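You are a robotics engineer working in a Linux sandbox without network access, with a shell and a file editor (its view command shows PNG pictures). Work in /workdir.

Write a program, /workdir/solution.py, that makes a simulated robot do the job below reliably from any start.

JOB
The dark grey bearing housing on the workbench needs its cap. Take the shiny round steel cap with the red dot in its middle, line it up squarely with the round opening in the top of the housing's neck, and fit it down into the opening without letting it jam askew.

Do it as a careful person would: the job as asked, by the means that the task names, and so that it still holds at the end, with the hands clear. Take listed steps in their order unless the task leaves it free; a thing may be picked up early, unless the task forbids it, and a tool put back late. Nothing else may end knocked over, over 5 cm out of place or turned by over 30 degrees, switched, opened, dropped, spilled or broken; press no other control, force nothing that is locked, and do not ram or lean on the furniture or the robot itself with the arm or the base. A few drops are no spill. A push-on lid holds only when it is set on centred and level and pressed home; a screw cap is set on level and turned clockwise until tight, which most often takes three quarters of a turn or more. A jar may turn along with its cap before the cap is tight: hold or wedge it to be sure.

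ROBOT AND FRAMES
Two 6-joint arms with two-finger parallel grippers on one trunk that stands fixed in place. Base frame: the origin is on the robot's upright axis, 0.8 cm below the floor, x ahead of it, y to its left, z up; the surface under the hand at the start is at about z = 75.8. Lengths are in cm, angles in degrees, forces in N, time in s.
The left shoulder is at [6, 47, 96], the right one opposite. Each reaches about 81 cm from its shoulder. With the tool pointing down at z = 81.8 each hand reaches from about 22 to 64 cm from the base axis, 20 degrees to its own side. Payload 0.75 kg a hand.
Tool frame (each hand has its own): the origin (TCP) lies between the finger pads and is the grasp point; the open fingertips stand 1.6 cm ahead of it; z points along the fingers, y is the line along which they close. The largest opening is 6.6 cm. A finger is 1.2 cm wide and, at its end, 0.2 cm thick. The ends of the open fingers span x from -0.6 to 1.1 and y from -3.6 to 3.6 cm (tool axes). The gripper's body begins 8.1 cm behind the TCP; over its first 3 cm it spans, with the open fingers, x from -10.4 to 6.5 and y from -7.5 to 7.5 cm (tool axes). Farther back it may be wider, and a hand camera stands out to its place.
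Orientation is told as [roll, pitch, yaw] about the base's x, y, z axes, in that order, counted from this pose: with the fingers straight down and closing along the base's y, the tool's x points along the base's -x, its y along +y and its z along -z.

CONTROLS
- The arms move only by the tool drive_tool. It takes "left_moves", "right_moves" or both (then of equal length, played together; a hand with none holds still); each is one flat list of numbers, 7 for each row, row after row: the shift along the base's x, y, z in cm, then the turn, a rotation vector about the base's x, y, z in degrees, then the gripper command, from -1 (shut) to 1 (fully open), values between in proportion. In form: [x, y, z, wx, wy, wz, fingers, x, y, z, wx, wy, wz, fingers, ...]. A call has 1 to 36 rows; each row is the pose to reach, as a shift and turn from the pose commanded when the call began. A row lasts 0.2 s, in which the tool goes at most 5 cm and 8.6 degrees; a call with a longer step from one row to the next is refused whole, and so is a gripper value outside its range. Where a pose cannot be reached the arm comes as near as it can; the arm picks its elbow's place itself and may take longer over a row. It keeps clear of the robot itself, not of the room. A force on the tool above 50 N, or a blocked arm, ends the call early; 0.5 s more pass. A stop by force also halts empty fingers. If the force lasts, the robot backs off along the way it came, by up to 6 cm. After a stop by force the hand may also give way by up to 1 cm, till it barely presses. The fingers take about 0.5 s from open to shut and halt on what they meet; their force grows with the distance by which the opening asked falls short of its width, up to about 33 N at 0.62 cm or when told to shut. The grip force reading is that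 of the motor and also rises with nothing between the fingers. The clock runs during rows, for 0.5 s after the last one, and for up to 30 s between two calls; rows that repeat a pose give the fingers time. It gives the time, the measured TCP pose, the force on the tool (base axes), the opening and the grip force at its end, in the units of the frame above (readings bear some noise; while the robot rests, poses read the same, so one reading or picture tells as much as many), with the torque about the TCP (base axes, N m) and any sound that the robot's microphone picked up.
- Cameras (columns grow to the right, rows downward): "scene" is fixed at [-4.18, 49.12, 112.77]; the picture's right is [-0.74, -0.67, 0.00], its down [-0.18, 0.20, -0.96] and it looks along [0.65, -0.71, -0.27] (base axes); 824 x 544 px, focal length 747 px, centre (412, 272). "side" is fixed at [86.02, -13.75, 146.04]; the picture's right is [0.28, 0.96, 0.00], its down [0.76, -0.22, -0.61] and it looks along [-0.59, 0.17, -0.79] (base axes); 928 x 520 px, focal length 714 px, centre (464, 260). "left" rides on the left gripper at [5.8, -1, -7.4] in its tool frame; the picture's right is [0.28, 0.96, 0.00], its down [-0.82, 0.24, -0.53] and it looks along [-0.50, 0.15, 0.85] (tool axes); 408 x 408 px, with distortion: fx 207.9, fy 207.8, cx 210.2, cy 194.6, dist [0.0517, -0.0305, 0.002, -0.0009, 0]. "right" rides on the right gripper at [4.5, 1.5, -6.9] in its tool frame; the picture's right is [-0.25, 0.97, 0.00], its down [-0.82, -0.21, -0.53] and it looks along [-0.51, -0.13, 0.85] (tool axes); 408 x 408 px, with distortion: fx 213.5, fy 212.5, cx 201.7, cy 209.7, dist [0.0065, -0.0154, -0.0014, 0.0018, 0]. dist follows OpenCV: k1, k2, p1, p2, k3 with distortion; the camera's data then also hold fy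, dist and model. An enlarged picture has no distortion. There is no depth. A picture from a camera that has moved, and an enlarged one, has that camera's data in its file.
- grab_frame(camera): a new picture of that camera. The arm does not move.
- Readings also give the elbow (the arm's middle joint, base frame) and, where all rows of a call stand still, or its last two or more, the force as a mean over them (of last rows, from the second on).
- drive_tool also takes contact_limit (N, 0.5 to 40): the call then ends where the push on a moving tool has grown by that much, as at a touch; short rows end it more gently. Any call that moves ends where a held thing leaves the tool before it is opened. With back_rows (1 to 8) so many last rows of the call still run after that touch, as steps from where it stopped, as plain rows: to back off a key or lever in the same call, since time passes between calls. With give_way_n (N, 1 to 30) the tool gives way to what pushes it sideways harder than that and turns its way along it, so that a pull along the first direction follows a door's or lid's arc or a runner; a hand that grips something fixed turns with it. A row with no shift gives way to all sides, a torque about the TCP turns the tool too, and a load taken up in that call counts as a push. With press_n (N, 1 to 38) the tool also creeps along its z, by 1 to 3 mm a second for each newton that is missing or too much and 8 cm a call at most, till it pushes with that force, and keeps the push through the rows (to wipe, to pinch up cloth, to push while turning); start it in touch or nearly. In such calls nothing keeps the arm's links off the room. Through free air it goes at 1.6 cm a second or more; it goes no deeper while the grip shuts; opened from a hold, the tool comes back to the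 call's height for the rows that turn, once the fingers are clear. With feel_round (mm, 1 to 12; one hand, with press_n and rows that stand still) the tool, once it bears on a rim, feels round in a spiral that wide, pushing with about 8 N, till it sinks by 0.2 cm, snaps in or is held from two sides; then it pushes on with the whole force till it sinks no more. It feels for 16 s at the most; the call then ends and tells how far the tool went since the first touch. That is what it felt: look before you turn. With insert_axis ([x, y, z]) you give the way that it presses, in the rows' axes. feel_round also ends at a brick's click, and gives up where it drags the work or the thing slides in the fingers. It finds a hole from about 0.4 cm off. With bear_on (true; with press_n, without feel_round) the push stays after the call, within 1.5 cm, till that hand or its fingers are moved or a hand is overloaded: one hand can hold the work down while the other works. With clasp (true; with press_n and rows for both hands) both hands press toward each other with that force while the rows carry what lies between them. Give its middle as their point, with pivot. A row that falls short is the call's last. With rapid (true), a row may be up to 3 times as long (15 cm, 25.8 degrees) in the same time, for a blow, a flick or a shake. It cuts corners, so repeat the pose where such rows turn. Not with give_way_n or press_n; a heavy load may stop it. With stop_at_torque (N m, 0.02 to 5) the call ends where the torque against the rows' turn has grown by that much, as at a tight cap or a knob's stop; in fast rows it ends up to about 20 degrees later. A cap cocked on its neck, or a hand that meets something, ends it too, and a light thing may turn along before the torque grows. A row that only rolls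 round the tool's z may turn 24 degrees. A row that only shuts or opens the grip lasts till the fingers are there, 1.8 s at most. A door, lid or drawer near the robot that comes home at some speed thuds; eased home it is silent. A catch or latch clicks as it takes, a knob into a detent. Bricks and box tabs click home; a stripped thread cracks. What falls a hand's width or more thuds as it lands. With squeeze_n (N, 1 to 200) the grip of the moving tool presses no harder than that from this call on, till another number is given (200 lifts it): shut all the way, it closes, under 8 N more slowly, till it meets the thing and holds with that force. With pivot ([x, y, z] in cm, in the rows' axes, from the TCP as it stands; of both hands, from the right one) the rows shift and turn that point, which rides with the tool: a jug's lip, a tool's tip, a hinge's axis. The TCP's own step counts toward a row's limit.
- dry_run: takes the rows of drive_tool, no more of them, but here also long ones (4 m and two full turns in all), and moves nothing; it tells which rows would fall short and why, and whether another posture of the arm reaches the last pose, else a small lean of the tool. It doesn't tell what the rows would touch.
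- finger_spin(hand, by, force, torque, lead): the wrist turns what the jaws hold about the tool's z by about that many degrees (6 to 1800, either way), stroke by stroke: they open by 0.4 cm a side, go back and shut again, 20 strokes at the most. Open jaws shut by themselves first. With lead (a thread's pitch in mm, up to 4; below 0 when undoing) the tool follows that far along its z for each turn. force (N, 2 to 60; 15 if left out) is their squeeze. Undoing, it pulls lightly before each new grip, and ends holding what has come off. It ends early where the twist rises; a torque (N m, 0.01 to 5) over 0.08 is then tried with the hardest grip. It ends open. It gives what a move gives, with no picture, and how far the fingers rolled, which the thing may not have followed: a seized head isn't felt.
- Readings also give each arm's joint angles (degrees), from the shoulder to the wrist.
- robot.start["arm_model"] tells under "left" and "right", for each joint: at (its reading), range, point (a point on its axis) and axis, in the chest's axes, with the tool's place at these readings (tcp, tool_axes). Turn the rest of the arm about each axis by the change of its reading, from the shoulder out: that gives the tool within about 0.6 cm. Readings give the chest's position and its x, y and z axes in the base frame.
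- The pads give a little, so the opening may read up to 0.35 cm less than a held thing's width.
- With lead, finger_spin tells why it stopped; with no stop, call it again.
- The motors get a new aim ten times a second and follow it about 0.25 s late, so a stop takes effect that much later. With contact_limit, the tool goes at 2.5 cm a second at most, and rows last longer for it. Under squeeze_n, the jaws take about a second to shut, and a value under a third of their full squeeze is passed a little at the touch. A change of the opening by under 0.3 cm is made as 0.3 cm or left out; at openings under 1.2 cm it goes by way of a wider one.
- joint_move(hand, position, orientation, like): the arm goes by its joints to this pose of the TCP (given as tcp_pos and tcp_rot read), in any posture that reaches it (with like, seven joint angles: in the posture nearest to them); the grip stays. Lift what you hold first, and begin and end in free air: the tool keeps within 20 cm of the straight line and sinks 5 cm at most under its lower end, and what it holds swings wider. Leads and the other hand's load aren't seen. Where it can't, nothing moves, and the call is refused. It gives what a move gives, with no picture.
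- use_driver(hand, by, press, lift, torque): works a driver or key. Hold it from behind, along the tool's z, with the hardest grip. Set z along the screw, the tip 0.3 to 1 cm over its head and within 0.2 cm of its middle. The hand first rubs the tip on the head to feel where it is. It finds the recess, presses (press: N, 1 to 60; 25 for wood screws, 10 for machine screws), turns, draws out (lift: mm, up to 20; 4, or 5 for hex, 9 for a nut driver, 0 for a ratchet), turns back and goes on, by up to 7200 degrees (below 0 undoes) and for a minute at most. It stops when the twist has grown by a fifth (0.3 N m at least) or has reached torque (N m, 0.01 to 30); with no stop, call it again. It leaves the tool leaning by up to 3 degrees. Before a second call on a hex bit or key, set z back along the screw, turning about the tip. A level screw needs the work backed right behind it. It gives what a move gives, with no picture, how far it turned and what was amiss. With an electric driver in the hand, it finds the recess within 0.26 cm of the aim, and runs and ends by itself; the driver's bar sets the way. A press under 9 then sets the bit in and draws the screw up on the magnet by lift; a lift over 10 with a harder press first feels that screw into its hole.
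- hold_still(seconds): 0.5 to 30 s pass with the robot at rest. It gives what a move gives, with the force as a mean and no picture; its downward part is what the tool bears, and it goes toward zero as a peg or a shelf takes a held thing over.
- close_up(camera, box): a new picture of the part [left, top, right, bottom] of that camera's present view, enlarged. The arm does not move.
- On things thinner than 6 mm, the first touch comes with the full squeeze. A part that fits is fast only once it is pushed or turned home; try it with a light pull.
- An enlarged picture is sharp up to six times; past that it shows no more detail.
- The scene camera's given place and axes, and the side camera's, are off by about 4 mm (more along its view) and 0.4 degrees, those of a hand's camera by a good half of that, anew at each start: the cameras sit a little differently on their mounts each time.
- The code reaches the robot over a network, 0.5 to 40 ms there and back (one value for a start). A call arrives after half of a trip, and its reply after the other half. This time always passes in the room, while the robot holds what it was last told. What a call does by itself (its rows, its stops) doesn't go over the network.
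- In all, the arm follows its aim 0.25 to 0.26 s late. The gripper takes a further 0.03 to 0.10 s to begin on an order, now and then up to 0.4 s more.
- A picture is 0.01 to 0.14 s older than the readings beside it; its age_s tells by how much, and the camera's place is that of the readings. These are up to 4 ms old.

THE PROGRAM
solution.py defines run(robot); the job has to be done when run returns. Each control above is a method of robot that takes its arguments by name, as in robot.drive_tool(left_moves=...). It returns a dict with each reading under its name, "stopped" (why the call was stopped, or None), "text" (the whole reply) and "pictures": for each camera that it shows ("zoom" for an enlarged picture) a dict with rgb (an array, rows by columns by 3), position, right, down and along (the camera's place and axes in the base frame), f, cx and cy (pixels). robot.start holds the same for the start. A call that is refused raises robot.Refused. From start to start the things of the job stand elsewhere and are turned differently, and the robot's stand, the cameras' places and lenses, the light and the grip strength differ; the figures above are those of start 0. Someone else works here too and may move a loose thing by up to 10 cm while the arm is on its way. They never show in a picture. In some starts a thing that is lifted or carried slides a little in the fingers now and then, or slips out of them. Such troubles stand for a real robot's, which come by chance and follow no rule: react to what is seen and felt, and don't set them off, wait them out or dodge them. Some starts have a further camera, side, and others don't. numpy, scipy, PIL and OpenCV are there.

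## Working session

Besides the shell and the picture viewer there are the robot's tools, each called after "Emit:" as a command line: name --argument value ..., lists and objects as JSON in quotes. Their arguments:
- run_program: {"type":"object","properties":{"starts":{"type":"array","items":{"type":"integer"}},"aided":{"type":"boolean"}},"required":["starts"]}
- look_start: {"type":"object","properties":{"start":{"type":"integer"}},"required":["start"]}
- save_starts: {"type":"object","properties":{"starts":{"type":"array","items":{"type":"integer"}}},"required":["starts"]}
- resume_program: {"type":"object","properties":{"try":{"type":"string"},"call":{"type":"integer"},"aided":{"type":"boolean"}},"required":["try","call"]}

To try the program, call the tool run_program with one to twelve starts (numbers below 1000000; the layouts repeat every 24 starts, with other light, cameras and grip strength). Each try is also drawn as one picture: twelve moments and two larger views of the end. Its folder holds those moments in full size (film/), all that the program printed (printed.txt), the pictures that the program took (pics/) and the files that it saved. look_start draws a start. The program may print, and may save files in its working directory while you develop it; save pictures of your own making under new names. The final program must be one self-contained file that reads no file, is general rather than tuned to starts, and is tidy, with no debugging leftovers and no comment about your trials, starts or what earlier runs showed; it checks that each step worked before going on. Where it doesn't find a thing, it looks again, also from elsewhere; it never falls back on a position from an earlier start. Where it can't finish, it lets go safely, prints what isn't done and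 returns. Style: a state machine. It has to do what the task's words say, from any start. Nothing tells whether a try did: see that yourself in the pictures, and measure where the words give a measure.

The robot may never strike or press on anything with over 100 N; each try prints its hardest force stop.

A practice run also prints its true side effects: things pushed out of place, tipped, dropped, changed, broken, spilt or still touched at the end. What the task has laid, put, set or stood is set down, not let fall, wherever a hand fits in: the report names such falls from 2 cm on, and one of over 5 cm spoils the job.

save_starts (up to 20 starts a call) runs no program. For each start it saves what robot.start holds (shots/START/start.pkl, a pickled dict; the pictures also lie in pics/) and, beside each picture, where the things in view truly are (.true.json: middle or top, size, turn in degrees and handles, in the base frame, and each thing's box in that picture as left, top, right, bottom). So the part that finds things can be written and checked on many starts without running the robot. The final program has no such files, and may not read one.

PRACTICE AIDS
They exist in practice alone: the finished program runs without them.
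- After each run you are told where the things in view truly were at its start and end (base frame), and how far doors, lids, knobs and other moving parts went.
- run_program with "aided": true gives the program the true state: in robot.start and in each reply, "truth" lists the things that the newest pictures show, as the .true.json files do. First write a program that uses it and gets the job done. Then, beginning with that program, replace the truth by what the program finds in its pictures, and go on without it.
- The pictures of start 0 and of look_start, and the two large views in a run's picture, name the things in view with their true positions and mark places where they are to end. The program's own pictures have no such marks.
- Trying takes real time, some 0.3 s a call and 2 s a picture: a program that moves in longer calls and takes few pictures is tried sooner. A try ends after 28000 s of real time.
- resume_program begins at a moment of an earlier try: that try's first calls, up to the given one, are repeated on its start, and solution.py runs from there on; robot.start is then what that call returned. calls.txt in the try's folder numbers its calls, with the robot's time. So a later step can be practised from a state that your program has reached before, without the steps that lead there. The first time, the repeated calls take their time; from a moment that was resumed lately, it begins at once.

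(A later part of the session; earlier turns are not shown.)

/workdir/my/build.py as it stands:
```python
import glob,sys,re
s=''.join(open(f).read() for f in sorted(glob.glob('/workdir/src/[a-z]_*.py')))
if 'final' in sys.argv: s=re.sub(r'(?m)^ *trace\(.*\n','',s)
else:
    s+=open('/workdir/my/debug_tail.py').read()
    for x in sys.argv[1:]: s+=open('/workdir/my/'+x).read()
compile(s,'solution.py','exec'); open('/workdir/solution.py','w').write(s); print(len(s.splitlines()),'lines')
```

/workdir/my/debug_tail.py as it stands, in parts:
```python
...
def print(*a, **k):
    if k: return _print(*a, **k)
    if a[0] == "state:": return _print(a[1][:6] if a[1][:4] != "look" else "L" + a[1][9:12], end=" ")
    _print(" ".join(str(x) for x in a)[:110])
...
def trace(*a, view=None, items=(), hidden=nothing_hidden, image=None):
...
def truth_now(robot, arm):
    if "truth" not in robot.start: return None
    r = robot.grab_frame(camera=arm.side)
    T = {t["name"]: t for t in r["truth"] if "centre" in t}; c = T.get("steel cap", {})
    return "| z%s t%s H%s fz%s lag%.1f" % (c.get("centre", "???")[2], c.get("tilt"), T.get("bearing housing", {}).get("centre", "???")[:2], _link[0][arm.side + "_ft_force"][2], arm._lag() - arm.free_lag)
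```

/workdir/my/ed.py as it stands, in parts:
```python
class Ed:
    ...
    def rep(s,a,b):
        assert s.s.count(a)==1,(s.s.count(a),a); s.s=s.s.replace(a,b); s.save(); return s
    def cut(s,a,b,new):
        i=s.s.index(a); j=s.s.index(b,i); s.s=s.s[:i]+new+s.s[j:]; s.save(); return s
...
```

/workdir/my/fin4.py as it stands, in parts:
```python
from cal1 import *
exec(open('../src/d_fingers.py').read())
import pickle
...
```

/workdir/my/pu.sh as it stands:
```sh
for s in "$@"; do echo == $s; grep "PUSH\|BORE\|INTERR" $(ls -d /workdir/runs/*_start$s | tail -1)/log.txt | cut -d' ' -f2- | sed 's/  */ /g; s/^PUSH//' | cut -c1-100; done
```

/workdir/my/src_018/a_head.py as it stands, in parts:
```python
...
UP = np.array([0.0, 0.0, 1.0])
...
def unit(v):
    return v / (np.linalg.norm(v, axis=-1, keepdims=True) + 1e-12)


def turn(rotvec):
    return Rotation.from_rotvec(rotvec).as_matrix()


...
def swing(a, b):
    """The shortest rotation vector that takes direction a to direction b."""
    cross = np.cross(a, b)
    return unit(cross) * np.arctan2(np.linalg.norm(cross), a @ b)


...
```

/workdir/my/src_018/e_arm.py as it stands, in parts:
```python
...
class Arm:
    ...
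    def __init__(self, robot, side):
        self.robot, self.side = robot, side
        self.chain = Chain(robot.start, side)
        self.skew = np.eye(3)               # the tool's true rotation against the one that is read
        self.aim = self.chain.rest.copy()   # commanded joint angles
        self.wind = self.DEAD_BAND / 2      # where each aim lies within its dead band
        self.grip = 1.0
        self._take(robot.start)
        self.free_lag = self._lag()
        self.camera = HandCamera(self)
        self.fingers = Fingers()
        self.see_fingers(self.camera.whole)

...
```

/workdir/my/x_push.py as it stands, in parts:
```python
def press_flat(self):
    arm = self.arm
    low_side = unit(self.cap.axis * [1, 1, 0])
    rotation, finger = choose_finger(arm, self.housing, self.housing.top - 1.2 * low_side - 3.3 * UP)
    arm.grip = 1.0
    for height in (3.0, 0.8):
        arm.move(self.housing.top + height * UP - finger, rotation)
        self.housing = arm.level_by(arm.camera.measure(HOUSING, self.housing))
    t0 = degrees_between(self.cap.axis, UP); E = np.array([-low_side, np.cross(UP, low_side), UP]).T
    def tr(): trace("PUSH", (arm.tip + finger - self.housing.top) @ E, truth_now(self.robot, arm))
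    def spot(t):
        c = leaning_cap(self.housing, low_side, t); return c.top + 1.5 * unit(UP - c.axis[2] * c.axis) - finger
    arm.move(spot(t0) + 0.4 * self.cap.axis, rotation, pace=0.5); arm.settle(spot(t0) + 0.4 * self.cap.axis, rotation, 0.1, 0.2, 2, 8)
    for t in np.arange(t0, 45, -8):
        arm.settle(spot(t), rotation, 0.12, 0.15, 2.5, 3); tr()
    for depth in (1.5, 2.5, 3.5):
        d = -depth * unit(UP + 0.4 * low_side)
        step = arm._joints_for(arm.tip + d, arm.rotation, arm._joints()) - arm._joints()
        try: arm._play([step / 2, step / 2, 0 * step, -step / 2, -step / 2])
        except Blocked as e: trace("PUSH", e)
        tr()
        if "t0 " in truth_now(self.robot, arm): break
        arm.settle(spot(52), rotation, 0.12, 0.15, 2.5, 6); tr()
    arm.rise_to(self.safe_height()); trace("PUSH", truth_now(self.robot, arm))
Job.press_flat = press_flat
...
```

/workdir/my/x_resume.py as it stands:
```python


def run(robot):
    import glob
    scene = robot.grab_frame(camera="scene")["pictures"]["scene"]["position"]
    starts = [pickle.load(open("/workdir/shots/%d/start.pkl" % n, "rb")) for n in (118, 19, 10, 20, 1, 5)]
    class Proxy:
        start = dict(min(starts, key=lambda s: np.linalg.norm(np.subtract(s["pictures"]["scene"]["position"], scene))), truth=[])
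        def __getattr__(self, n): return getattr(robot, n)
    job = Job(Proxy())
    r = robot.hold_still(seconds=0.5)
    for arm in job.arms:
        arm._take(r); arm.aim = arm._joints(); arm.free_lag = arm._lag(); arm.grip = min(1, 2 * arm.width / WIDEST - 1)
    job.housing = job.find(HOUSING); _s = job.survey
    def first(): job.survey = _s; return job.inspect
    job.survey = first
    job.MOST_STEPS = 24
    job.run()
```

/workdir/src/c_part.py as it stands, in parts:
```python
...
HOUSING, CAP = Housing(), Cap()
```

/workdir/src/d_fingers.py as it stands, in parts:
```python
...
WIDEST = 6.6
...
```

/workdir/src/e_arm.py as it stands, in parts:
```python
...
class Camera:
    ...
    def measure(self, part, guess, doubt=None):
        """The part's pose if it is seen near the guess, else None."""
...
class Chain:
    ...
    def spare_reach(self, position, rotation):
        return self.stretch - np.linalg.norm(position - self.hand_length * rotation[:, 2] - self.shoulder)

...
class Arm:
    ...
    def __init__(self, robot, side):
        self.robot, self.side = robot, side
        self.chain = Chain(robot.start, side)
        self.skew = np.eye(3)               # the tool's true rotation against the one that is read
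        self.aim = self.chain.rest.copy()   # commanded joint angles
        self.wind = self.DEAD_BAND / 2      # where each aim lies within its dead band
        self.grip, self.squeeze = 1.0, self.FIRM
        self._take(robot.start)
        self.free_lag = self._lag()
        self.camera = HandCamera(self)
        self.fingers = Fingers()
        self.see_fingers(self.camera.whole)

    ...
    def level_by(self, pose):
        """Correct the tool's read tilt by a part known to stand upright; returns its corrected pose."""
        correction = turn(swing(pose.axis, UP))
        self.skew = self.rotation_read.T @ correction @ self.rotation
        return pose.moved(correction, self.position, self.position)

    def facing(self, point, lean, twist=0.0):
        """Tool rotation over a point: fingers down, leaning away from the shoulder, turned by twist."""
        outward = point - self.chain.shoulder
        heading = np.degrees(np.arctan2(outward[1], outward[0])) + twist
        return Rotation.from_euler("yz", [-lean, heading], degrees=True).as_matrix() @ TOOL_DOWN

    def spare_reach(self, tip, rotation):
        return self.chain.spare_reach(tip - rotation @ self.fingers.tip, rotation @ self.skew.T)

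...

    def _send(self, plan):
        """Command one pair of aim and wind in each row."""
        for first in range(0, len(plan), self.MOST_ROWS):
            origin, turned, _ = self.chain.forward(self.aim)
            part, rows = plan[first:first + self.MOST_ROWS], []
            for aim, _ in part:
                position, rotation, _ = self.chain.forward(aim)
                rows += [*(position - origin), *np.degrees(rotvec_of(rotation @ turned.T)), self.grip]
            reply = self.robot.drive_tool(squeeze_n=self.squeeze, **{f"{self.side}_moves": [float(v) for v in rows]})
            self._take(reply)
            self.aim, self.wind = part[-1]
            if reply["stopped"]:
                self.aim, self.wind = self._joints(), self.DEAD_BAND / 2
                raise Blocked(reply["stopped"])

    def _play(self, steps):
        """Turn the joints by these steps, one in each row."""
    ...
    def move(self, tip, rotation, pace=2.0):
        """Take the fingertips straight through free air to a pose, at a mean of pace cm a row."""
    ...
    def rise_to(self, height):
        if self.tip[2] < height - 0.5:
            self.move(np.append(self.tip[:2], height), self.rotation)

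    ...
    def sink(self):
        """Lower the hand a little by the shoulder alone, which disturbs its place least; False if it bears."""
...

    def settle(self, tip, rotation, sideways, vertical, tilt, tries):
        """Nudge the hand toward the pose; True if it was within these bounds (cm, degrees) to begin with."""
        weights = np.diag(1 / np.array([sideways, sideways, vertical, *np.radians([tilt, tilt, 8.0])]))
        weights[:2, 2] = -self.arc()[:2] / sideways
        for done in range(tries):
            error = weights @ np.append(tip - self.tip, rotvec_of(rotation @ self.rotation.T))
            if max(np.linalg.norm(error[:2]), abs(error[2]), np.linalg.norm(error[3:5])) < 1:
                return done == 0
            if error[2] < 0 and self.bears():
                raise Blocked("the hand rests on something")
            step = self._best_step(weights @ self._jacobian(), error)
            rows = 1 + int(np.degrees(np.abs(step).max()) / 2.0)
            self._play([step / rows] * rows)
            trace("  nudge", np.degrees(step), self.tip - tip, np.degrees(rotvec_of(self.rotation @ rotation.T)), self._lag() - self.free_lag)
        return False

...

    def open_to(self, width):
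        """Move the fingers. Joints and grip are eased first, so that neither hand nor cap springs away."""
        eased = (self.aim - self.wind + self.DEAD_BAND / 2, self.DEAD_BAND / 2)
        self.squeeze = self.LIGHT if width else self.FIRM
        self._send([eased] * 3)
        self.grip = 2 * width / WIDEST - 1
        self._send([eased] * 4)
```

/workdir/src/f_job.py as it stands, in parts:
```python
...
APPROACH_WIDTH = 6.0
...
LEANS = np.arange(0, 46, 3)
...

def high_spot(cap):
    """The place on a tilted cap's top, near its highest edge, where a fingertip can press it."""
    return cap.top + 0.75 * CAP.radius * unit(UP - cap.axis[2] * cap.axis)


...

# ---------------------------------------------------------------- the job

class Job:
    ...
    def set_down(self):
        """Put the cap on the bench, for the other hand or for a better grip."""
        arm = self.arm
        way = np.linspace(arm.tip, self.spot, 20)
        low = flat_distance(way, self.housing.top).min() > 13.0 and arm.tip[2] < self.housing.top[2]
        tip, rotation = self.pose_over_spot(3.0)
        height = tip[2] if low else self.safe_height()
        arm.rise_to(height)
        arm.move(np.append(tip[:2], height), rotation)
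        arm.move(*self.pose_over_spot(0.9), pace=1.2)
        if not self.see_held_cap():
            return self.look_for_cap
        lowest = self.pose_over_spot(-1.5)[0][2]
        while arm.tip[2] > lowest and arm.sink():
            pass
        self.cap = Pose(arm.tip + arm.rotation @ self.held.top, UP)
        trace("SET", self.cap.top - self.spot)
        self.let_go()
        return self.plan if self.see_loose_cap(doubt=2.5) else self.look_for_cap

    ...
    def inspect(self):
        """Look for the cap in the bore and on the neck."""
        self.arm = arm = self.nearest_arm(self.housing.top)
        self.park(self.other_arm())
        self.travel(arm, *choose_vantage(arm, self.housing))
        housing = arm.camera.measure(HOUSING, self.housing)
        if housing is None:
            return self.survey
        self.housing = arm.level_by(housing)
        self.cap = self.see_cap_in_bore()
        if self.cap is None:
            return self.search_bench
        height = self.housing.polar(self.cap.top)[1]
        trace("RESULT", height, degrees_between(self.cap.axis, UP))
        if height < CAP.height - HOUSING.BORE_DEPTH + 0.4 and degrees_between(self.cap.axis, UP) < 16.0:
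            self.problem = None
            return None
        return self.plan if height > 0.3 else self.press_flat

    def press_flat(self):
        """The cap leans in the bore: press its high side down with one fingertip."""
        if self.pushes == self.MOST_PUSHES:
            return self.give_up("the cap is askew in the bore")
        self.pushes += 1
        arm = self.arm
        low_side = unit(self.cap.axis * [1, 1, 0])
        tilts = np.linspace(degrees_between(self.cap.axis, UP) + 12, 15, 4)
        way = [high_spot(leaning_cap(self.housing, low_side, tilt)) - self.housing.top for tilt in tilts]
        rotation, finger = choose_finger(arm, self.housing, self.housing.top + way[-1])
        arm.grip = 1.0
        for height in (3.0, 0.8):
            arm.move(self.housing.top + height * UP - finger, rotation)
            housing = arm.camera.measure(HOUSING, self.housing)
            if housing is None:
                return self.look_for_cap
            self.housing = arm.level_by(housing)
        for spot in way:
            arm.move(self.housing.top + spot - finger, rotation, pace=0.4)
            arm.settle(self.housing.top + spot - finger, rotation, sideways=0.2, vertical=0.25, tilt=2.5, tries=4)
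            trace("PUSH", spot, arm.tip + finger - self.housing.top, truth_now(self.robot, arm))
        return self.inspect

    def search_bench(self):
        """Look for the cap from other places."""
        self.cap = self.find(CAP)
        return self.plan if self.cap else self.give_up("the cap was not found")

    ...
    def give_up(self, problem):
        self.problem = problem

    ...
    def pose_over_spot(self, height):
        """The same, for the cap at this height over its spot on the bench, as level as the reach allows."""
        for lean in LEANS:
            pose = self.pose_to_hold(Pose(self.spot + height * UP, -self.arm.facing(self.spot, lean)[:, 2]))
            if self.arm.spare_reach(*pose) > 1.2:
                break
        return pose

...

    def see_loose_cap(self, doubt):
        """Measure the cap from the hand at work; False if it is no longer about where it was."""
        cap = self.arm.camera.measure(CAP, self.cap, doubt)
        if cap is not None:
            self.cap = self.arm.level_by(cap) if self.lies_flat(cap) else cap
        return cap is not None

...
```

Emit:
resume_program --try "034_start19" --call 103 --aided true

```text
start 19: the program ran to its end; ended at 149 s after 38 calls; force stops 0; side effects: none; picture: runs/039_start19/film.png
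truly, at the start (base frame, cm): steel cap middle [52.4, -3.2, 76.2], turned 89.0 degrees; bearing housing middle [51.1, 16.8, 79.2], turned 93.0 degrees; combination pliers middle [63.2, 12.4, 76.3], turned 60.0 degrees; combination pliers handle middle [64.8, 11.6, 76.3], turned to 0.0 degrees (shut 0.0, open 32.0); bent washer's raised half middle [69.2, 28.0, 75.9], turned to 0.0 degrees (shut 0.0, open 30.0); bent washer middle [69.2, 29.3, 75.9], turned 91.0 degrees; steel hammer middle [61.1, 37.5, 77.2], turned 84.0 degrees
truly, at the end (base frame, cm): steel cap middle [51.9, 17.3, 78.8], turned -160.0 degrees; bearing housing bore top [51.9, 17.3, 77.2], turned 91.0 degrees; bearing housing middle [51.9, 17.3, 79.2], turned 91.0 degrees; combination pliers middle [63.2, 12.4, 76.3], turned 60.0 degrees; combination pliers handle middle [64.8, 11.6, 76.3], turned to 0.0 degrees (shut 0.0, open 32.0); bent washer's raised half middle [69.2, 28.0, 75.9], turned to 0.0 degrees (shut 0.0, open 30.0); bent washer middle [69.2, 29.3, 75.9], turned 91.0 degrees; tied copper hank middle [75.3, 2.4, 77.1], turned 99.0 degrees; tied copper hank middle [80.7, 25.7, 76.8], turned -78.0 degrees; steel hammer middle [61.1, 37.5, 77.2], turned 84.0 degrees; copper scrap tray middle [80.0, -5.0, 78.4], turned 89.0 degrees; tied copper hank middle [83.7, -13.4, 77.1], turned 164.0 degrees
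truly, parts that move: combination pliers handle turns from 0 (shut) to 32 (open) degrees: 0 at the start, 0 to 0 on the way, 0 at the end; bent washer's raised half turns from 0 (shut) to 30 (open) degrees: 0 at the start, 0 to 0 on the way, 0 at the end
first inspec press_ NOT DONE: the cap is not in the housing.
```

Emit:
resume_program --try "034_start10" --call 50 --aided true

```text
start 10: the program ran to its end; ended at 84 s after 35 calls; force stops 0; side effects: none; picture: runs/040_start10/film.png
truly, at the start (base frame, cm): steel cap middle [44.4, 3.1, 76.0], turned 94.0 degrees; bearing housing bore top [41.2, 22.1, 77.0], turned 90.0 degrees; bearing housing middle [41.2, 22.1, 79.0], turned 90.0 degrees; combination pliers middle [54.0, 20.6, 76.1], turned 87.0 degrees; combination pliers handle middle [55.8, 20.6, 76.1], turned to 0.0 degrees (shut 0.0, open 32.0); bent washer middle [60.7, 41.0, 75.6], turned 146.0 degrees; steel hammer middle [55.0, 47.5, 76.9], turned 87.0 degrees; bent washer's raised half middle [61.8, 40.2, 75.6], turned to 0.0 degrees (shut 0.0, open 30.0); tied copper hank middle [67.1, 9.4, 76.8], turned 105.0 degrees; tied copper hank middle [67.0, 31.6, 76.4], turned 114.0 degrees; copper scrap tray middle [72.6, 3.2, 78.4], turned 95.0 degrees; long screwdriver middle [57.0, -28.1, 76.4], turned 116.0 degrees
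truly, at the end (base frame, cm): steel cap middle [41.2, 22.2, 78.6], turned 42.0 degrees; bearing housing bore top [41.2, 22.1, 77.0], turned 90.0 degrees; bearing housing middle [41.2, 22.1, 79.0], turned 90.0 degrees; combination pliers middle [54.0, 20.6, 76.1], turned 87.0 degrees; combination pliers handle middle [55.8, 20.6, 76.1], turned to 0.0 degrees (shut 0.0, open 32.0); bent washer middle [60.7, 41.0, 75.6], turned 146.0 degrees; bent washer's raised half middle [61.8, 40.2, 75.6], turned to 0.0 degrees (shut 0.0, open 30.0); tied copper hank middle [67.0, 31.6, 76.4], turned 114.0 degrees; tied copper hank middle [67.1, 9.4, 76.8], turned 105.0 degrees; steel hammer middle [55.0, 47.5, 76.9], turned 87.0 degrees; copper scrap tray middle [72.6, 3.2, 78.4], turned 95.0 degrees; long screwdriver middle [57.0, -28.1, 76.4], turned 116.0 degrees
truly, parts that move: combination pliers handle turns from 0 (shut) to 32 (open) degrees: 0 at the start, 0 to 0 on the way, 0 at the end; bent washer's raised half turns from 0 (shut) to 30 (open) degrees: 0 at the start, 0 to 0 on the way, 0 at the end
first inspec press_ NOT DONE: the cap is not in the housing.
```

```bash
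cd /workdir; bash my/pu.sh 19 10 | sed 's/lag.*//'
```

```text
== 19
BORE P([51.13 16.42 79.49] [-0.533 -0.379 0.757] s0.69) | z78.8 t41 H[51.1, 16.8] fz-2.9 
 [ 0.34 -0.19 -2.53] | z78.8 t39 H[51.1, 16.8] fz-6.0 
 [ 0.47 0.07 -2.18] | z78.8 t39 H[51.1, 16.8] fz-3.1 
 [ 0.55 -0.01 -2.39] | z78.8 t40 H[51.5, 16.9] fz-4.7 
 [ 0.43 -0.04 -2.15] | z78.8 t40 H[51.5, 16.9] fz-2.8 
 [ 0.45 -0.28 -2.55] | z78.8 t40 H[51.9, 17.3] fz-7.2 
 [ 0.51 0.03 -2.06] | z78.8 t40 H[51.9, 17.3] fz-4.1 
 | z78.8 t40 H[51.9, 17.3] fz-7.7 
== 10
BORE P([41.28 22.16 79.12] [-0.103 -0.813 0.573] s0.73) | z78.7 t55 H[41.2, 22.1] fz-0.4 
 [ 0.24 0. -1.98] | z78.7 t55 H[41.2, 22.1] fz6.2 
 [ 0.72 0.05 -2.34] | z78.6 t43 H[41.2, 22.1] fz3.3 
 [ 0.75 -0.02 -2.22] | z78.6 t43 H[41.2, 22.1] fz-8.1 
 [ 0.42 0.13 -1.99] | z78.6 t43 H[41.2, 22.1] fz-6.8 
 [ 0.44 0.04 -2.17] | z78.6 t43 H[41.2, 22.1] fz-7.4 
 [ 0.44 0.04 -2.17] | z78.6 t43 H[41.2, 22.1] fz-7.4 
 [ 0.42 -0.08 -1.98] | z78.6 t43 H[41.2, 22.1] fz-7.2 
 [ 0.42 -0.08 -1.98] | z78.6 t43 H[41.2, 22.1] fz-7.2 
 | z78.6 t43 H[41.2, 22.1] fz-8.6 
```

```bash
cd /workdir; cat > my/spin2.py <<'E'
import glob,re,sys,numpy as np
np.set_printoptions(precision=2,suppress=True,linewidth=200)
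for f in sorted(glob.glob(f'/workdir/runs/03[012]_start*/log.txt')):
    R=[];w=0
    for l in open(f):
        if ' held P' in l: w=float(l.split()[-2])
        if ' SPIN ' in l:
            v=[float(x) for x in re.findall(r'-?\d+\.?\d*',l.split('SPIN')[1])]
            if len(v)==15: R.append([w,np.hypot(v[6],v[7])])
    R=np.array(R); print(f.split('/')[3],' | '.join('%.2f n%d m%.2f p%.2f'%(u,(R[:,0]==u).sum(),R[R[:,0]==u,1].mean(),(R[R[:,0]==u,1]>.3).mean()) for u in np.unique(R[:,0])))
E
python3 my/spin2.py; grep "LEAN\|PUSH\|INTERR" runs/034_start10/log.txt | tail -6 | cut -c1-150; grep -A3 "INTERR" runs/034_start10/log.txt | tail -2 | cut -c1-120;  grep -B4 "INTERR" runs/034_start10/log.txt | tail -5 | cut -c1-120
```

```text
030_start116 3.81 n4 m0.12 p0.00 | 3.82 n15 m0.07 p0.00 | 3.84 n6 m0.06 p0.00 | 3.86 n3 m0.39 p0.67
030_start118 3.80 n23 m0.21 p0.26 | 3.83 n5 m0.17 p0.20
031_start1 3.80 n2 m0.09 p0.00 | 3.81 n21 m0.11 p0.05 | 3.82 n19 m0.10 p0.05 | 3.83 n6 m0.04 p0.00
031_start14 3.81 n25 m0.12 p0.00 | 3.82 n8 m0.10 p0.00 | 3.84 n13 m0.11 p0.00 | 3.86 n2 m0.09 p0.00
031_start16 3.82 n47 m0.25 p0.34 | 3.85 n1 m0.06 p0.00
031_start20 3.81 n24 m0.14 p0.00 | 3.85 n16 m0.14 p0.06
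031_start21 3.81 n38 m0.21 p0.26 | 3.84 n10 m0.13 p0.10
031_start29 3.82 n21 m0.13 p0.10 | 3.83 n11 m0.19 p0.18 | 3.84 n11 m0.16 p0.18 | 3.85 n5 m0.11 p0.00
031_start5 3.81 n44 m0.09 p0.02 | 3.85 n4 m0.06 p0.00
031_start9 3.81 n46 m0.13 p0.07 | 3.84 n2 m0.08 p0.00
032_start118 3.80 n21 m0.25 p0.38 | 3.83 n58 m0.18 p0.19 | 3.86 n11 m0.16 p0.18
032_start16 3.82 n53 m0.26 p0.30
032_start21 3.81 n55 m0.16 p0.20 | 3.84 n32 m0.16 p0.12 | 3.88 n3 m0.09 p0.00
74.6 PUSH [ 0.15  0.89 -2.64] [ 0.14  0.76 -2.39] ((((41.20 22.20 78.60) 43)) (-13.00 2.20 16.70)) 
77.5 INTERRUPTED stopped in row 1 (left hand): the force on the tool passed its limit at 54 N (the readings are from after the stop); the commanded po
293.1 LEAN P([41.16 22.14 79.24] [-0.211 -0.65   0.73 ] s0.64) ((((41.20 22.20 78.60) 43)) (-18.10 11.20 -1.00)) #315
301.9 PUSH [ 0.11  0.35 -2.04] [ 0.13  0.28 -2.05] ((((41.20 22.20 78.60) 43)) (3.70 -2.10 6.20)) 
303.2 PUSH [ 0.22  0.68 -2.37] [ 0.21  0.73 -2.27] ((((41.20 22.20 78.60) 43)) (3.80 -2.70 5.70)) 
306.8 INTERRUPTED the hand rests on something 
308.3 move left [43.2  25.88 82.71] [ 0.08  1.04 -1.99] [1.84 0.93 0.65] -1.22 
308.3 STATE look_for_cap 
304.6 move left [43.2  26.16 79.73] [-0.09 -0.32  0.48] [-0.44 -0.22 -0.21] -0.59 
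305.3   nudge [-0.43  0.64  0.    0.   -0.26 -0.11] [-0.09 -0.3   0.44] [-0.77  0.01  0.11] 0.45 
306.0   nudge [ 0.    0.58  0.   -0.96 -0.25  0.41] [-0.07 -0.29  0.44] [-0.68 -0.05  0.1 ] 0.89 
306.8   nudge [ 0.    0.58  0.   -0.93 -0.22  0.36] [-0.   -0.28  0.48] [-0.11 -0.44 -0.32] 1.37 
306.8 INTERRUPTED the hand rests on something 
```

```bash
cd /workdir/my; python3 - <<'E'
s=open('x_push.py').read()
a=s.index("    for t in np.arange(t0, 45"); b=s.index("    arm.rise_to(self.safe")
s=s[:a]+'''    for t in np.arange(t0, 37, -6):
        arm.settle(spot(t), rotation, 0.12, 0.15, 2.5, 3); tr()
    for i in range(2):
        while (arm.tip + finger - self.housing.top)[2] > -3.2 and arm.sink(): pass
        tr()
        arm.grip = -1; arm._play([np.zeros(6)] * 8); tr(); trace("PUSH", arm.width)
        arm.grip = 1; arm._play([np.zeros(6)] * 2); tr()
        if "t0 " in truth_now(self.robot, arm): break
'''+s[b:]
s=s.replace("1.5 * unit","1.3 * unit")
open('x_push.py','w').write(s)
E
python3 build.py x_resume.py x_push.py
```

```text
1357 lines
```

Emit:
resume_program --try "034_start19" --call 103 --aided true

```text
start 19: the program ran to its end; ended at 162 s after 43 calls; force stops 0; side effects: none; picture: runs/041_start19/film.png
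truly, at the start (base frame, cm): steel cap middle [52.4, -3.2, 76.2], turned 89.0 degrees; bearing housing middle [51.1, 16.8, 79.2], turned 93.0 degrees; combination pliers middle [63.2, 12.4, 76.3], turned 60.0 degrees; combination pliers handle middle [64.8, 11.6, 76.3], turned to 0.0 degrees (shut 0.0, open 32.0); bent washer's raised half middle [69.2, 28.0, 75.9], turned to 0.0 degrees (shut 0.0, open 30.0); bent washer middle [69.2, 29.3, 75.9], turned 91.0 degrees; steel hammer middle [61.1, 37.5, 77.2], turned 84.0 degrees
truly, at the end (base frame, cm): steel cap middle [51.5, 17.6, 78.8], turned -162.0 degrees; bearing housing bore top [51.4, 17.6, 77.2], turned 93.0 degrees; bearing housing middle [51.4, 17.6, 79.2], turned 93.0 degrees; combination pliers middle [63.2, 12.4, 76.3], turned 60.0 degrees; combination pliers handle middle [64.8, 11.6, 76.3], turned to 0.0 degrees (shut 0.0, open 32.0); bent washer's raised half middle [69.2, 28.0, 75.9], turned to 0.0 degrees (shut 0.0, open 30.0); bent washer middle [69.2, 29.3, 75.9], turned 91.0 degrees; tied copper hank middle [75.3, 2.4, 77.1], turned 99.0 degrees; tied copper hank middle [80.7, 25.7, 76.8], turned -78.0 degrees; steel hammer middle [61.1, 37.5, 77.2], turned 84.0 degrees; copper scrap tray middle [80.0, -5.0, 78.4], turned 89.0 degrees; tied copper hank middle [83.7, -13.4, 77.1], turned 164.0 degrees
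truly, parts that move: combination pliers handle turns from 0 (shut) to 32 (open) degrees: 0 at the start, 0 to 0 on the way, 0 at the end; bent washer's raised half turns from 0 (shut) to 30 (open) degrees: 0 at the start, 0 to 0 on the way, 0 at the end
first inspec press_ NOT DONE: the cap is not in the housing.
```

Emit:
resume_program --try "034_start10" --call 50 --aided true

```text
start 10: the program ran to its end; ended at 116 s after 75 calls; force stops 0; side effects: none; picture: runs/042_start10/film.png
truly, at the start (base frame, cm): steel cap middle [44.4, 3.1, 76.0], turned 94.0 degrees; bearing housing bore top [41.2, 22.1, 77.0], turned 90.0 degrees; bearing housing middle [41.2, 22.1, 79.0], turned 90.0 degrees; combination pliers middle [54.0, 20.6, 76.1], turned 87.0 degrees; combination pliers handle middle [55.8, 20.6, 76.1], turned to 0.0 degrees (shut 0.0, open 32.0); bent washer middle [60.7, 41.0, 75.6], turned 146.0 degrees; steel hammer middle [55.0, 47.5, 76.9], turned 87.0 degrees; bent washer's raised half middle [61.8, 40.2, 75.6], turned to 0.0 degrees (shut 0.0, open 30.0); tied copper hank middle [67.1, 9.4, 76.8], turned 105.0 degrees; tied copper hank middle [67.0, 31.6, 76.4], turned 114.0 degrees; copper scrap tray middle [72.6, 3.2, 78.4], turned 95.0 degrees; long screwdriver middle [57.0, -28.1, 76.4], turned 116.0 degrees
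truly, at the end (base frame, cm): steel cap middle [41.3, 22.2, 77.6], turned 34.0 degrees; bearing housing bore top [41.2, 22.2, 77.0], turned 90.0 degrees; bearing housing middle [41.2, 22.2, 79.0], turned 90.0 degrees; combination pliers middle [54.0, 20.6, 76.1], turned 87.0 degrees; combination pliers handle middle [55.8, 20.6, 76.1], turned to 0.0 degrees (shut 0.0, open 32.0); bent washer middle [60.7, 41.0, 75.6], turned 146.0 degrees; bent washer's raised half middle [61.8, 40.2, 75.6], turned to 0.0 degrees (shut 0.0, open 30.0); tied copper hank middle [67.0, 31.6, 76.4], turned 114.0 degrees; tied copper hank middle [67.1, 9.4, 76.8], turned 105.0 degrees; steel hammer middle [55.0, 47.5, 76.9], turned 87.0 degrees; copper scrap tray middle [72.6, 3.2, 78.4], turned 95.0 degrees; long screwdriver middle [57.0, -28.1, 76.4], turned 116.0 degrees
truly, parts that move: combination pliers handle turns from 0 (shut) to 32 (open) degrees: 0 at the start, 0 to 0 on the way, 0 at the end; bent washer's raised half turns from 0 (shut) to 30 (open) degrees: 0 at the start, 0 to 0 on the way, 0 at the end
first inspec press_ interrupted: the hand rests on something
recove Lcap survey inspec press_ NOT DONE: the cap is not in the housing.
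```

```bash
cd /workdir; bash my/pu.sh 19 10 | sed 's/lag.*//'
```

```text
== 19
BORE P([51.11 16.42 79.47] [-0.53 -0.38 0.758] s0.69) | z78.8 t41 H[51.1, 16.8] fz-2.9 
 [ 0.62 -0.08 -2.59] | z78.8 t41 H[51.1, 16.8] fz3.9 
 [ 0.14 -0.13 -3.15] | z78.8 t39 H[51.1, 16.9] fz11.7 
 [ 0.01 -0.09 -3.16] | z78.8 t38 H[51.8, 17.3] fz12.4 
 4.62 
 [ 0.56 -0.23 -3.12] | z78.8 t38 H[51.4, 17.3] fz10.6 
 [ 0.56 -0.23 -3.12] | z78.8 t38 H[51.4, 17.3] fz10.6 
 [ 0.32 -0.16 -3.18] | z78.8 t38 H[52.0, 17.6] fz13.9 
 4.62 
 [ 0.82 -0.32 -3.09] | z78.8 t38 H[51.6, 17.5] fz11.0 
 | z78.8 t38 H[51.4, 17.6] fz-8.5 
== 10
BORE P([41.28 22.14 79.11] [-0.105 -0.811 0.575] s0.73) | z78.7 t55 H[41.2, 22.1] fz-0.3 
 [ 0.28 0.07 -2.07] | z78.7 t55 H[41.2, 22.1] fz5.2 
 [ 0.33 0.07 -2.2 ] | z78.7 t55 H[41.2, 22.1] fz4.4 
INTERRUPTED the hand rests on something 
BORE P([41.22 22.21 79.24] [-0.173 -0.686 0.707] s0.77) | z78.6 t45 H[41.2, 22.1] fz-1.3 
 [ 0.51 0.13 -2.28] | z78.6 t45 H[41.2, 22.1] fz3.8 
 [ 0.62 0.09 -2.48] | z78.6 t43 H[41.2, 22.1] fz6.2 
 [ 0.69 0.15 -2.54] | z78.6 t42 H[41.2, 22.1] fz16.5 
 [ 0.52 0.02 -2.76] | z77.6 t0 H[41.2, 22.2] fz18.4 
 3.56 
 [ 0.8 -0.3 -3.71] | z77.6 t0 H[41.2, 22.2] fz4.9 
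 | z77.6 t0 H[41.2, 22.2] fz-9.3 
```

```bash
cd /workdir/my; python3 - <<'E'
from ed import Ed
import shutil
shutil.copy('src_018/d_fingers.py','../src/d_fingers.py'); shutil.copy('src_018/c_part.py','../src/c_part.py')
j=Ed('f_job.py')
j.cut("def high_spot(cap):","# ---------------------------------------------------------------- the job",'''def choose_straddle(arm, tip, direction):
    """The most upright tool rotation in reach at which the fingers close along this level direction."""
    closing = arm.facing(tip, 0)[:, 1]
    twist = swing(closing, direction if closing @ direction > 0 else -direction)
    rotations = [arm.facing(tip, lean) @ turn(-twist) for lean in LEANS]
    return next((rotation for rotation in rotations if arm.spare_reach(tip, rotation) > 1.2), rotations[-1])


''')
j.cut("    def press_flat(self):","    def search_bench",'''    def press_flat(self):
        """The cap leans in the bore: one finger presses its high side down, the other braces the housing."""
        if self.pushes == self.MOST_PUSHES:
            return self.give_up("the cap is askew in the bore")
        self.pushes += 1
        arm = self.arm
        high_side = -unit(self.cap.axis * [1, 1, 0])
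        rotation = choose_straddle(arm, self.housing.top + 3.0 * high_side, high_side)
        arm.grip = 1.0
        for radius, height in ((2.7, 3.0), (2.7, 0.5), (2.7, -2.0), (3.0, -2.5)):
            tip = self.housing.top + radius * high_side + height * UP
            arm.move(tip, rotation, pace=0.8)
            arm.settle(tip, rotation, sideways=0.2, vertical=0.2, tilt=2.5, tries=5)
            if height > 0 and not self.see_housing():
                return self.look_for_cap
            trace("PUSH", (arm.tip - self.housing.top) @ np.array([high_side, np.cross(UP, high_side), UP]).T, truth_now(self.robot, arm))
        for width in (4.2, 3.7, 3.3):
            arm.grip_to(width)
            arm.press_down(self.housing.top[2] - 3.2)
            trace("PUSH", (arm.tip - self.housing.top) @ np.array([high_side, np.cross(UP, high_side), UP]).T, arm.width, truth_now(self.robot, arm))
        arm.move(arm.tip + 1.0 * UP, arm.rotation, pace=0.8)
        arm.grip_to(APPROACH_WIDTH)
        return self.inspect

''')
j.rep('''        housing = arm.camera.measure(HOUSING, self.housing)
        if housing is None:
            return self.survey
        self.housing = arm.level_by(housing)
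''','''        if not self.see_housing():
            return self.survey
''')
j.rep('''    def see_loose_cap(self''','''    def see_housing(self):
        """Measure the housing from the hand at work; False if it is no longer about where it was."""
        housing = self.arm.camera.measure(HOUSING, self.housing)
        if housing is not None:
            self.housing = self.arm.level_by(housing)
        return housing is not None

    def see_loose_cap(self''')
j.rep('''        lowest = self.pose_over_spot(-1.5)[0][2]
        while arm.tip[2] > lowest and arm.sink():
            pass
''','''        arm.press_down(self.pose_over_spot(-1.5)[0][2])
''')
e=Ed('e_arm.py')
e.rep('''    def settle(self''','''    def press_down(self, lowest):
        """Sink until the hand bears, or the fingertips are at this height."""
        while self.tip[2] > lowest and self.sink():
            pass

    def settle(self''')
e.cut("    def open_to(self, width):","\n\n",'''    def grip_to(self, width):
        self.grip = 2 * width / WIDEST - 1
        self._send([(self.aim, self.wind)] * 5)

    def open_to(self, width):
        """Move the fingers. Joints and grip are eased first, so that neither hand nor cap springs away."""
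        self._send([(self.aim - self.wind + self.DEAD_BAND / 2, self.DEAD_BAND / 2)] * 3, self.LIGHT)
        self.grip = 2 * width / WIDEST - 1
        self._send([(self.aim, self.wind)] * 4, self.LIGHT if width else self.FIRM)''')
e.rep("        self.grip, self.squeeze = 1.0, self.FIRM\n","        self.grip = 1.0\n").rep("def _send(self, plan):","def _send(self, plan, squeeze=FIRM):").rep("squeeze_n=self.squeeze","squeeze_n=squeeze")
E
python3 build.py x_resume.py
```

```text
1324 lines
```

Emit:
resume_program --try "034_start19" --call 103 --aided true

```text
start 19: the program ran to its end; ended at 170 s after 44 calls; force stops 0; side effects: none; picture: runs/043_start19/film.png
truly, at the start (base frame, cm): steel cap middle [52.4, -3.2, 76.2], turned 89.0 degrees; bearing housing middle [51.1, 16.8, 79.2], turned 93.0 degrees; combination pliers middle [63.2, 12.4, 76.3], turned 60.0 degrees; combination pliers handle middle [64.8, 11.6, 76.3], turned to 0.0 degrees (shut 0.0, open 32.0); bent washer's raised half middle [69.2, 28.0, 75.9], turned to 0.0 degrees (shut 0.0, open 30.0); bent washer middle [69.2, 29.3, 75.9], turned 91.0 degrees; steel hammer middle [61.1, 37.5, 77.2], turned 84.0 degrees
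truly, at the end (base frame, cm): steel cap middle [50.9, 16.7, 77.8], turned -156.0 degrees; bearing housing bore top [50.9, 16.7, 77.2], turned 93.0 degrees; bearing housing middle [50.9, 16.7, 79.2], turned 93.0 degrees; steel hammer middle [61.1, 37.5, 77.2], turned 84.0 degrees
truly, parts that move: combination pliers handle turns from 0 (shut) to 32 (open) degrees: 0 at the start, 0 to 0 on the way, 0 at the end; bent washer's raised half turns from 0 (shut) to 30 (open) degrees: 0 at the start, 0 to 0 on the way, 0 at the end
first inspec press_ inspec Done: the cap lies level at the bottom of the bore.
```

Emit:
resume_program --try "034_start1" --call 84 --aided true

```text
start 1: the program ran to its end; ended at 164 s after 49 calls; force stops 0; side effects: none; picture: runs/044_start1/film.png
truly, at the start (base frame, cm): steel cap middle [43.4, -13.4, 76.4], turned 90.0 degrees; bearing housing middle [41.3, 5.9, 79.4], turned 88.0 degrees; combination pliers middle [53.7, -0.8, 76.5], turned 94.0 degrees; combination pliers handle middle [55.5, -0.6, 76.5], turned to 0.0 degrees (shut 0.0, open 32.0); bent washer's raised half middle [55.3, 27.6, 76.0], turned to 0.0 degrees (shut 0.0, open 30.0); long screwdriver middle [56.1, -37.9, 76.7], turned 93.0 degrees; bent washer middle [55.1, 28.9, 76.0], turned 100.0 degrees; tied copper hank middle [66.1, -7.4, 77.2], turned 103.0 degrees; copper scrap tray middle [71.5, -14.2, 78.6], turned 93.0 degrees; steel hammer middle [47.5, 34.5, 77.2], turned 53.0 degrees; tied copper hank middle [68.8, 15.6, 76.9], turned 78.0 degrees; tied copper hank middle [76.1, -22.1, 77.2], turned 168.0 degrees
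truly, at the end (base frame, cm): steel cap middle [40.8, 6.1, 78.0], turned 130.0 degrees; bearing housing bore top [40.9, 6.1, 77.3], turned 90.0 degrees; bearing housing middle [40.9, 6.1, 79.4], turned 90.0 degrees; steel hammer middle [47.5, 34.5, 77.2], turned 53.0 degrees; bent washer middle [55.1, 28.9, 76.0], turned 100.0 degrees; bent washer's raised half middle [55.3, 27.6, 76.0], turned to 0.0 degrees (shut 0.0, open 30.0); long screwdriver middle [56.1, -37.9, 76.7], turned 93.0 degrees; combination pliers middle [53.7, -0.8, 76.5], turned 94.0 degrees
truly, parts that move: combination pliers handle turns from 0 (shut) to 32 (open) degrees: 0 at the start, 0 to 0 on the way, 0 at the end; bent washer's raised half turns from 0 (shut) to 30 (open) degrees: 0 at the start, 0 to 0 on the way, 0 at the end
first inspec press_ inspec Done: the cap lies level at the bottom of the bore.
```

```bash
cd /workdir; bash my/pu.sh 19 | head -17; bash my/pu.sh 1 | head -17
```

```text
== 19
BORE P([51.12 16.41 79.48] [-0.531 -0.379 0.758] s0.69) | z78.8 t41 H[51.1, 16.8] fz-2.9 lag0.0 #3
 [ 2.84 -0.07 2.91] | z78.8 t41 H[51.1, 16.8] fz-1.9 lag-0.0 
 [ 2.65 -0.03 0.65] | z78.8 t41 H[51.1, 16.8] fz-1.3 lag0.2 
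 [ 2.62 0.08 -2.16] | z78.8 t41 H[51.1, 16.8] fz4.3 lag-0.2 
 [ 2.91 0.03 -2.49] | z78.8 t39 H[51.1, 16.8] fz1.6 lag0.0 
 [ 2.78 0.05 -2.77] 4.22 | z78.8 t39 H[51.1, 16.8] fz9.1 lag0.9 
 [ 2.85 0.04 -2.78] 4.05 | z78.8 t36 H[51.1, 16.8] fz12.9 lag0.9 
 [ 3.01 0.35 -3.5 ] 3.36 | z77.8 t0 H[50.9, 16.7] fz3.0 lag0.2 
BORE P([51.08 16.36 78.62] [-0.001 -0.002 1. ] s0.89) | z77.8 t0 H[50.9, 16.7] fz-1.5 lag0.0 #7
== 1
BORE P([40.83 6.18 78.69] [-0.781 0.56 0.275] s0.52) | z79.0 t77 H[41.3, 5.9] fz-4.6 lag-0.0 #3
 [2.2 0.11 2.51] | z79.0 t77 H[41.3, 5.9] fz-6.6 lag-0.1 
 [ 2.62 -0.04 0.62] | z79.0 t77 H[41.3, 5.9] fz-2.4 lag0.1 
 [ 2.52 0.02 -1.93] | z79.0 t77 H[41.3, 5.9] fz4.6 lag0.0 
 [ 2.93 0.01 -2.58] | z79.0 t77 H[41.3, 5.9] fz1.2 lag0.0 
 [ 2.88 -0.01 -2.78] 4.22 | z79.0 t42 H[41.4, 5.8] fz10.0 lag1.0 
 [ 2.89 -0.02 -2.78] 4.1 | z79.0 t42 H[41.4, 5.8] fz8.5 lag1.0 
 [ 2.9 -0.02 -2.76] 4.04 | z79.0 t40 H[41.4, 5.8] fz9.2 lag1.0 
BORE P([40.8 6.11 78.33] [0.018 0.02 1. ] s0.89) | z78.0 t0 H[40.9, 6.1] fz0.1 lag0.0 #7
```

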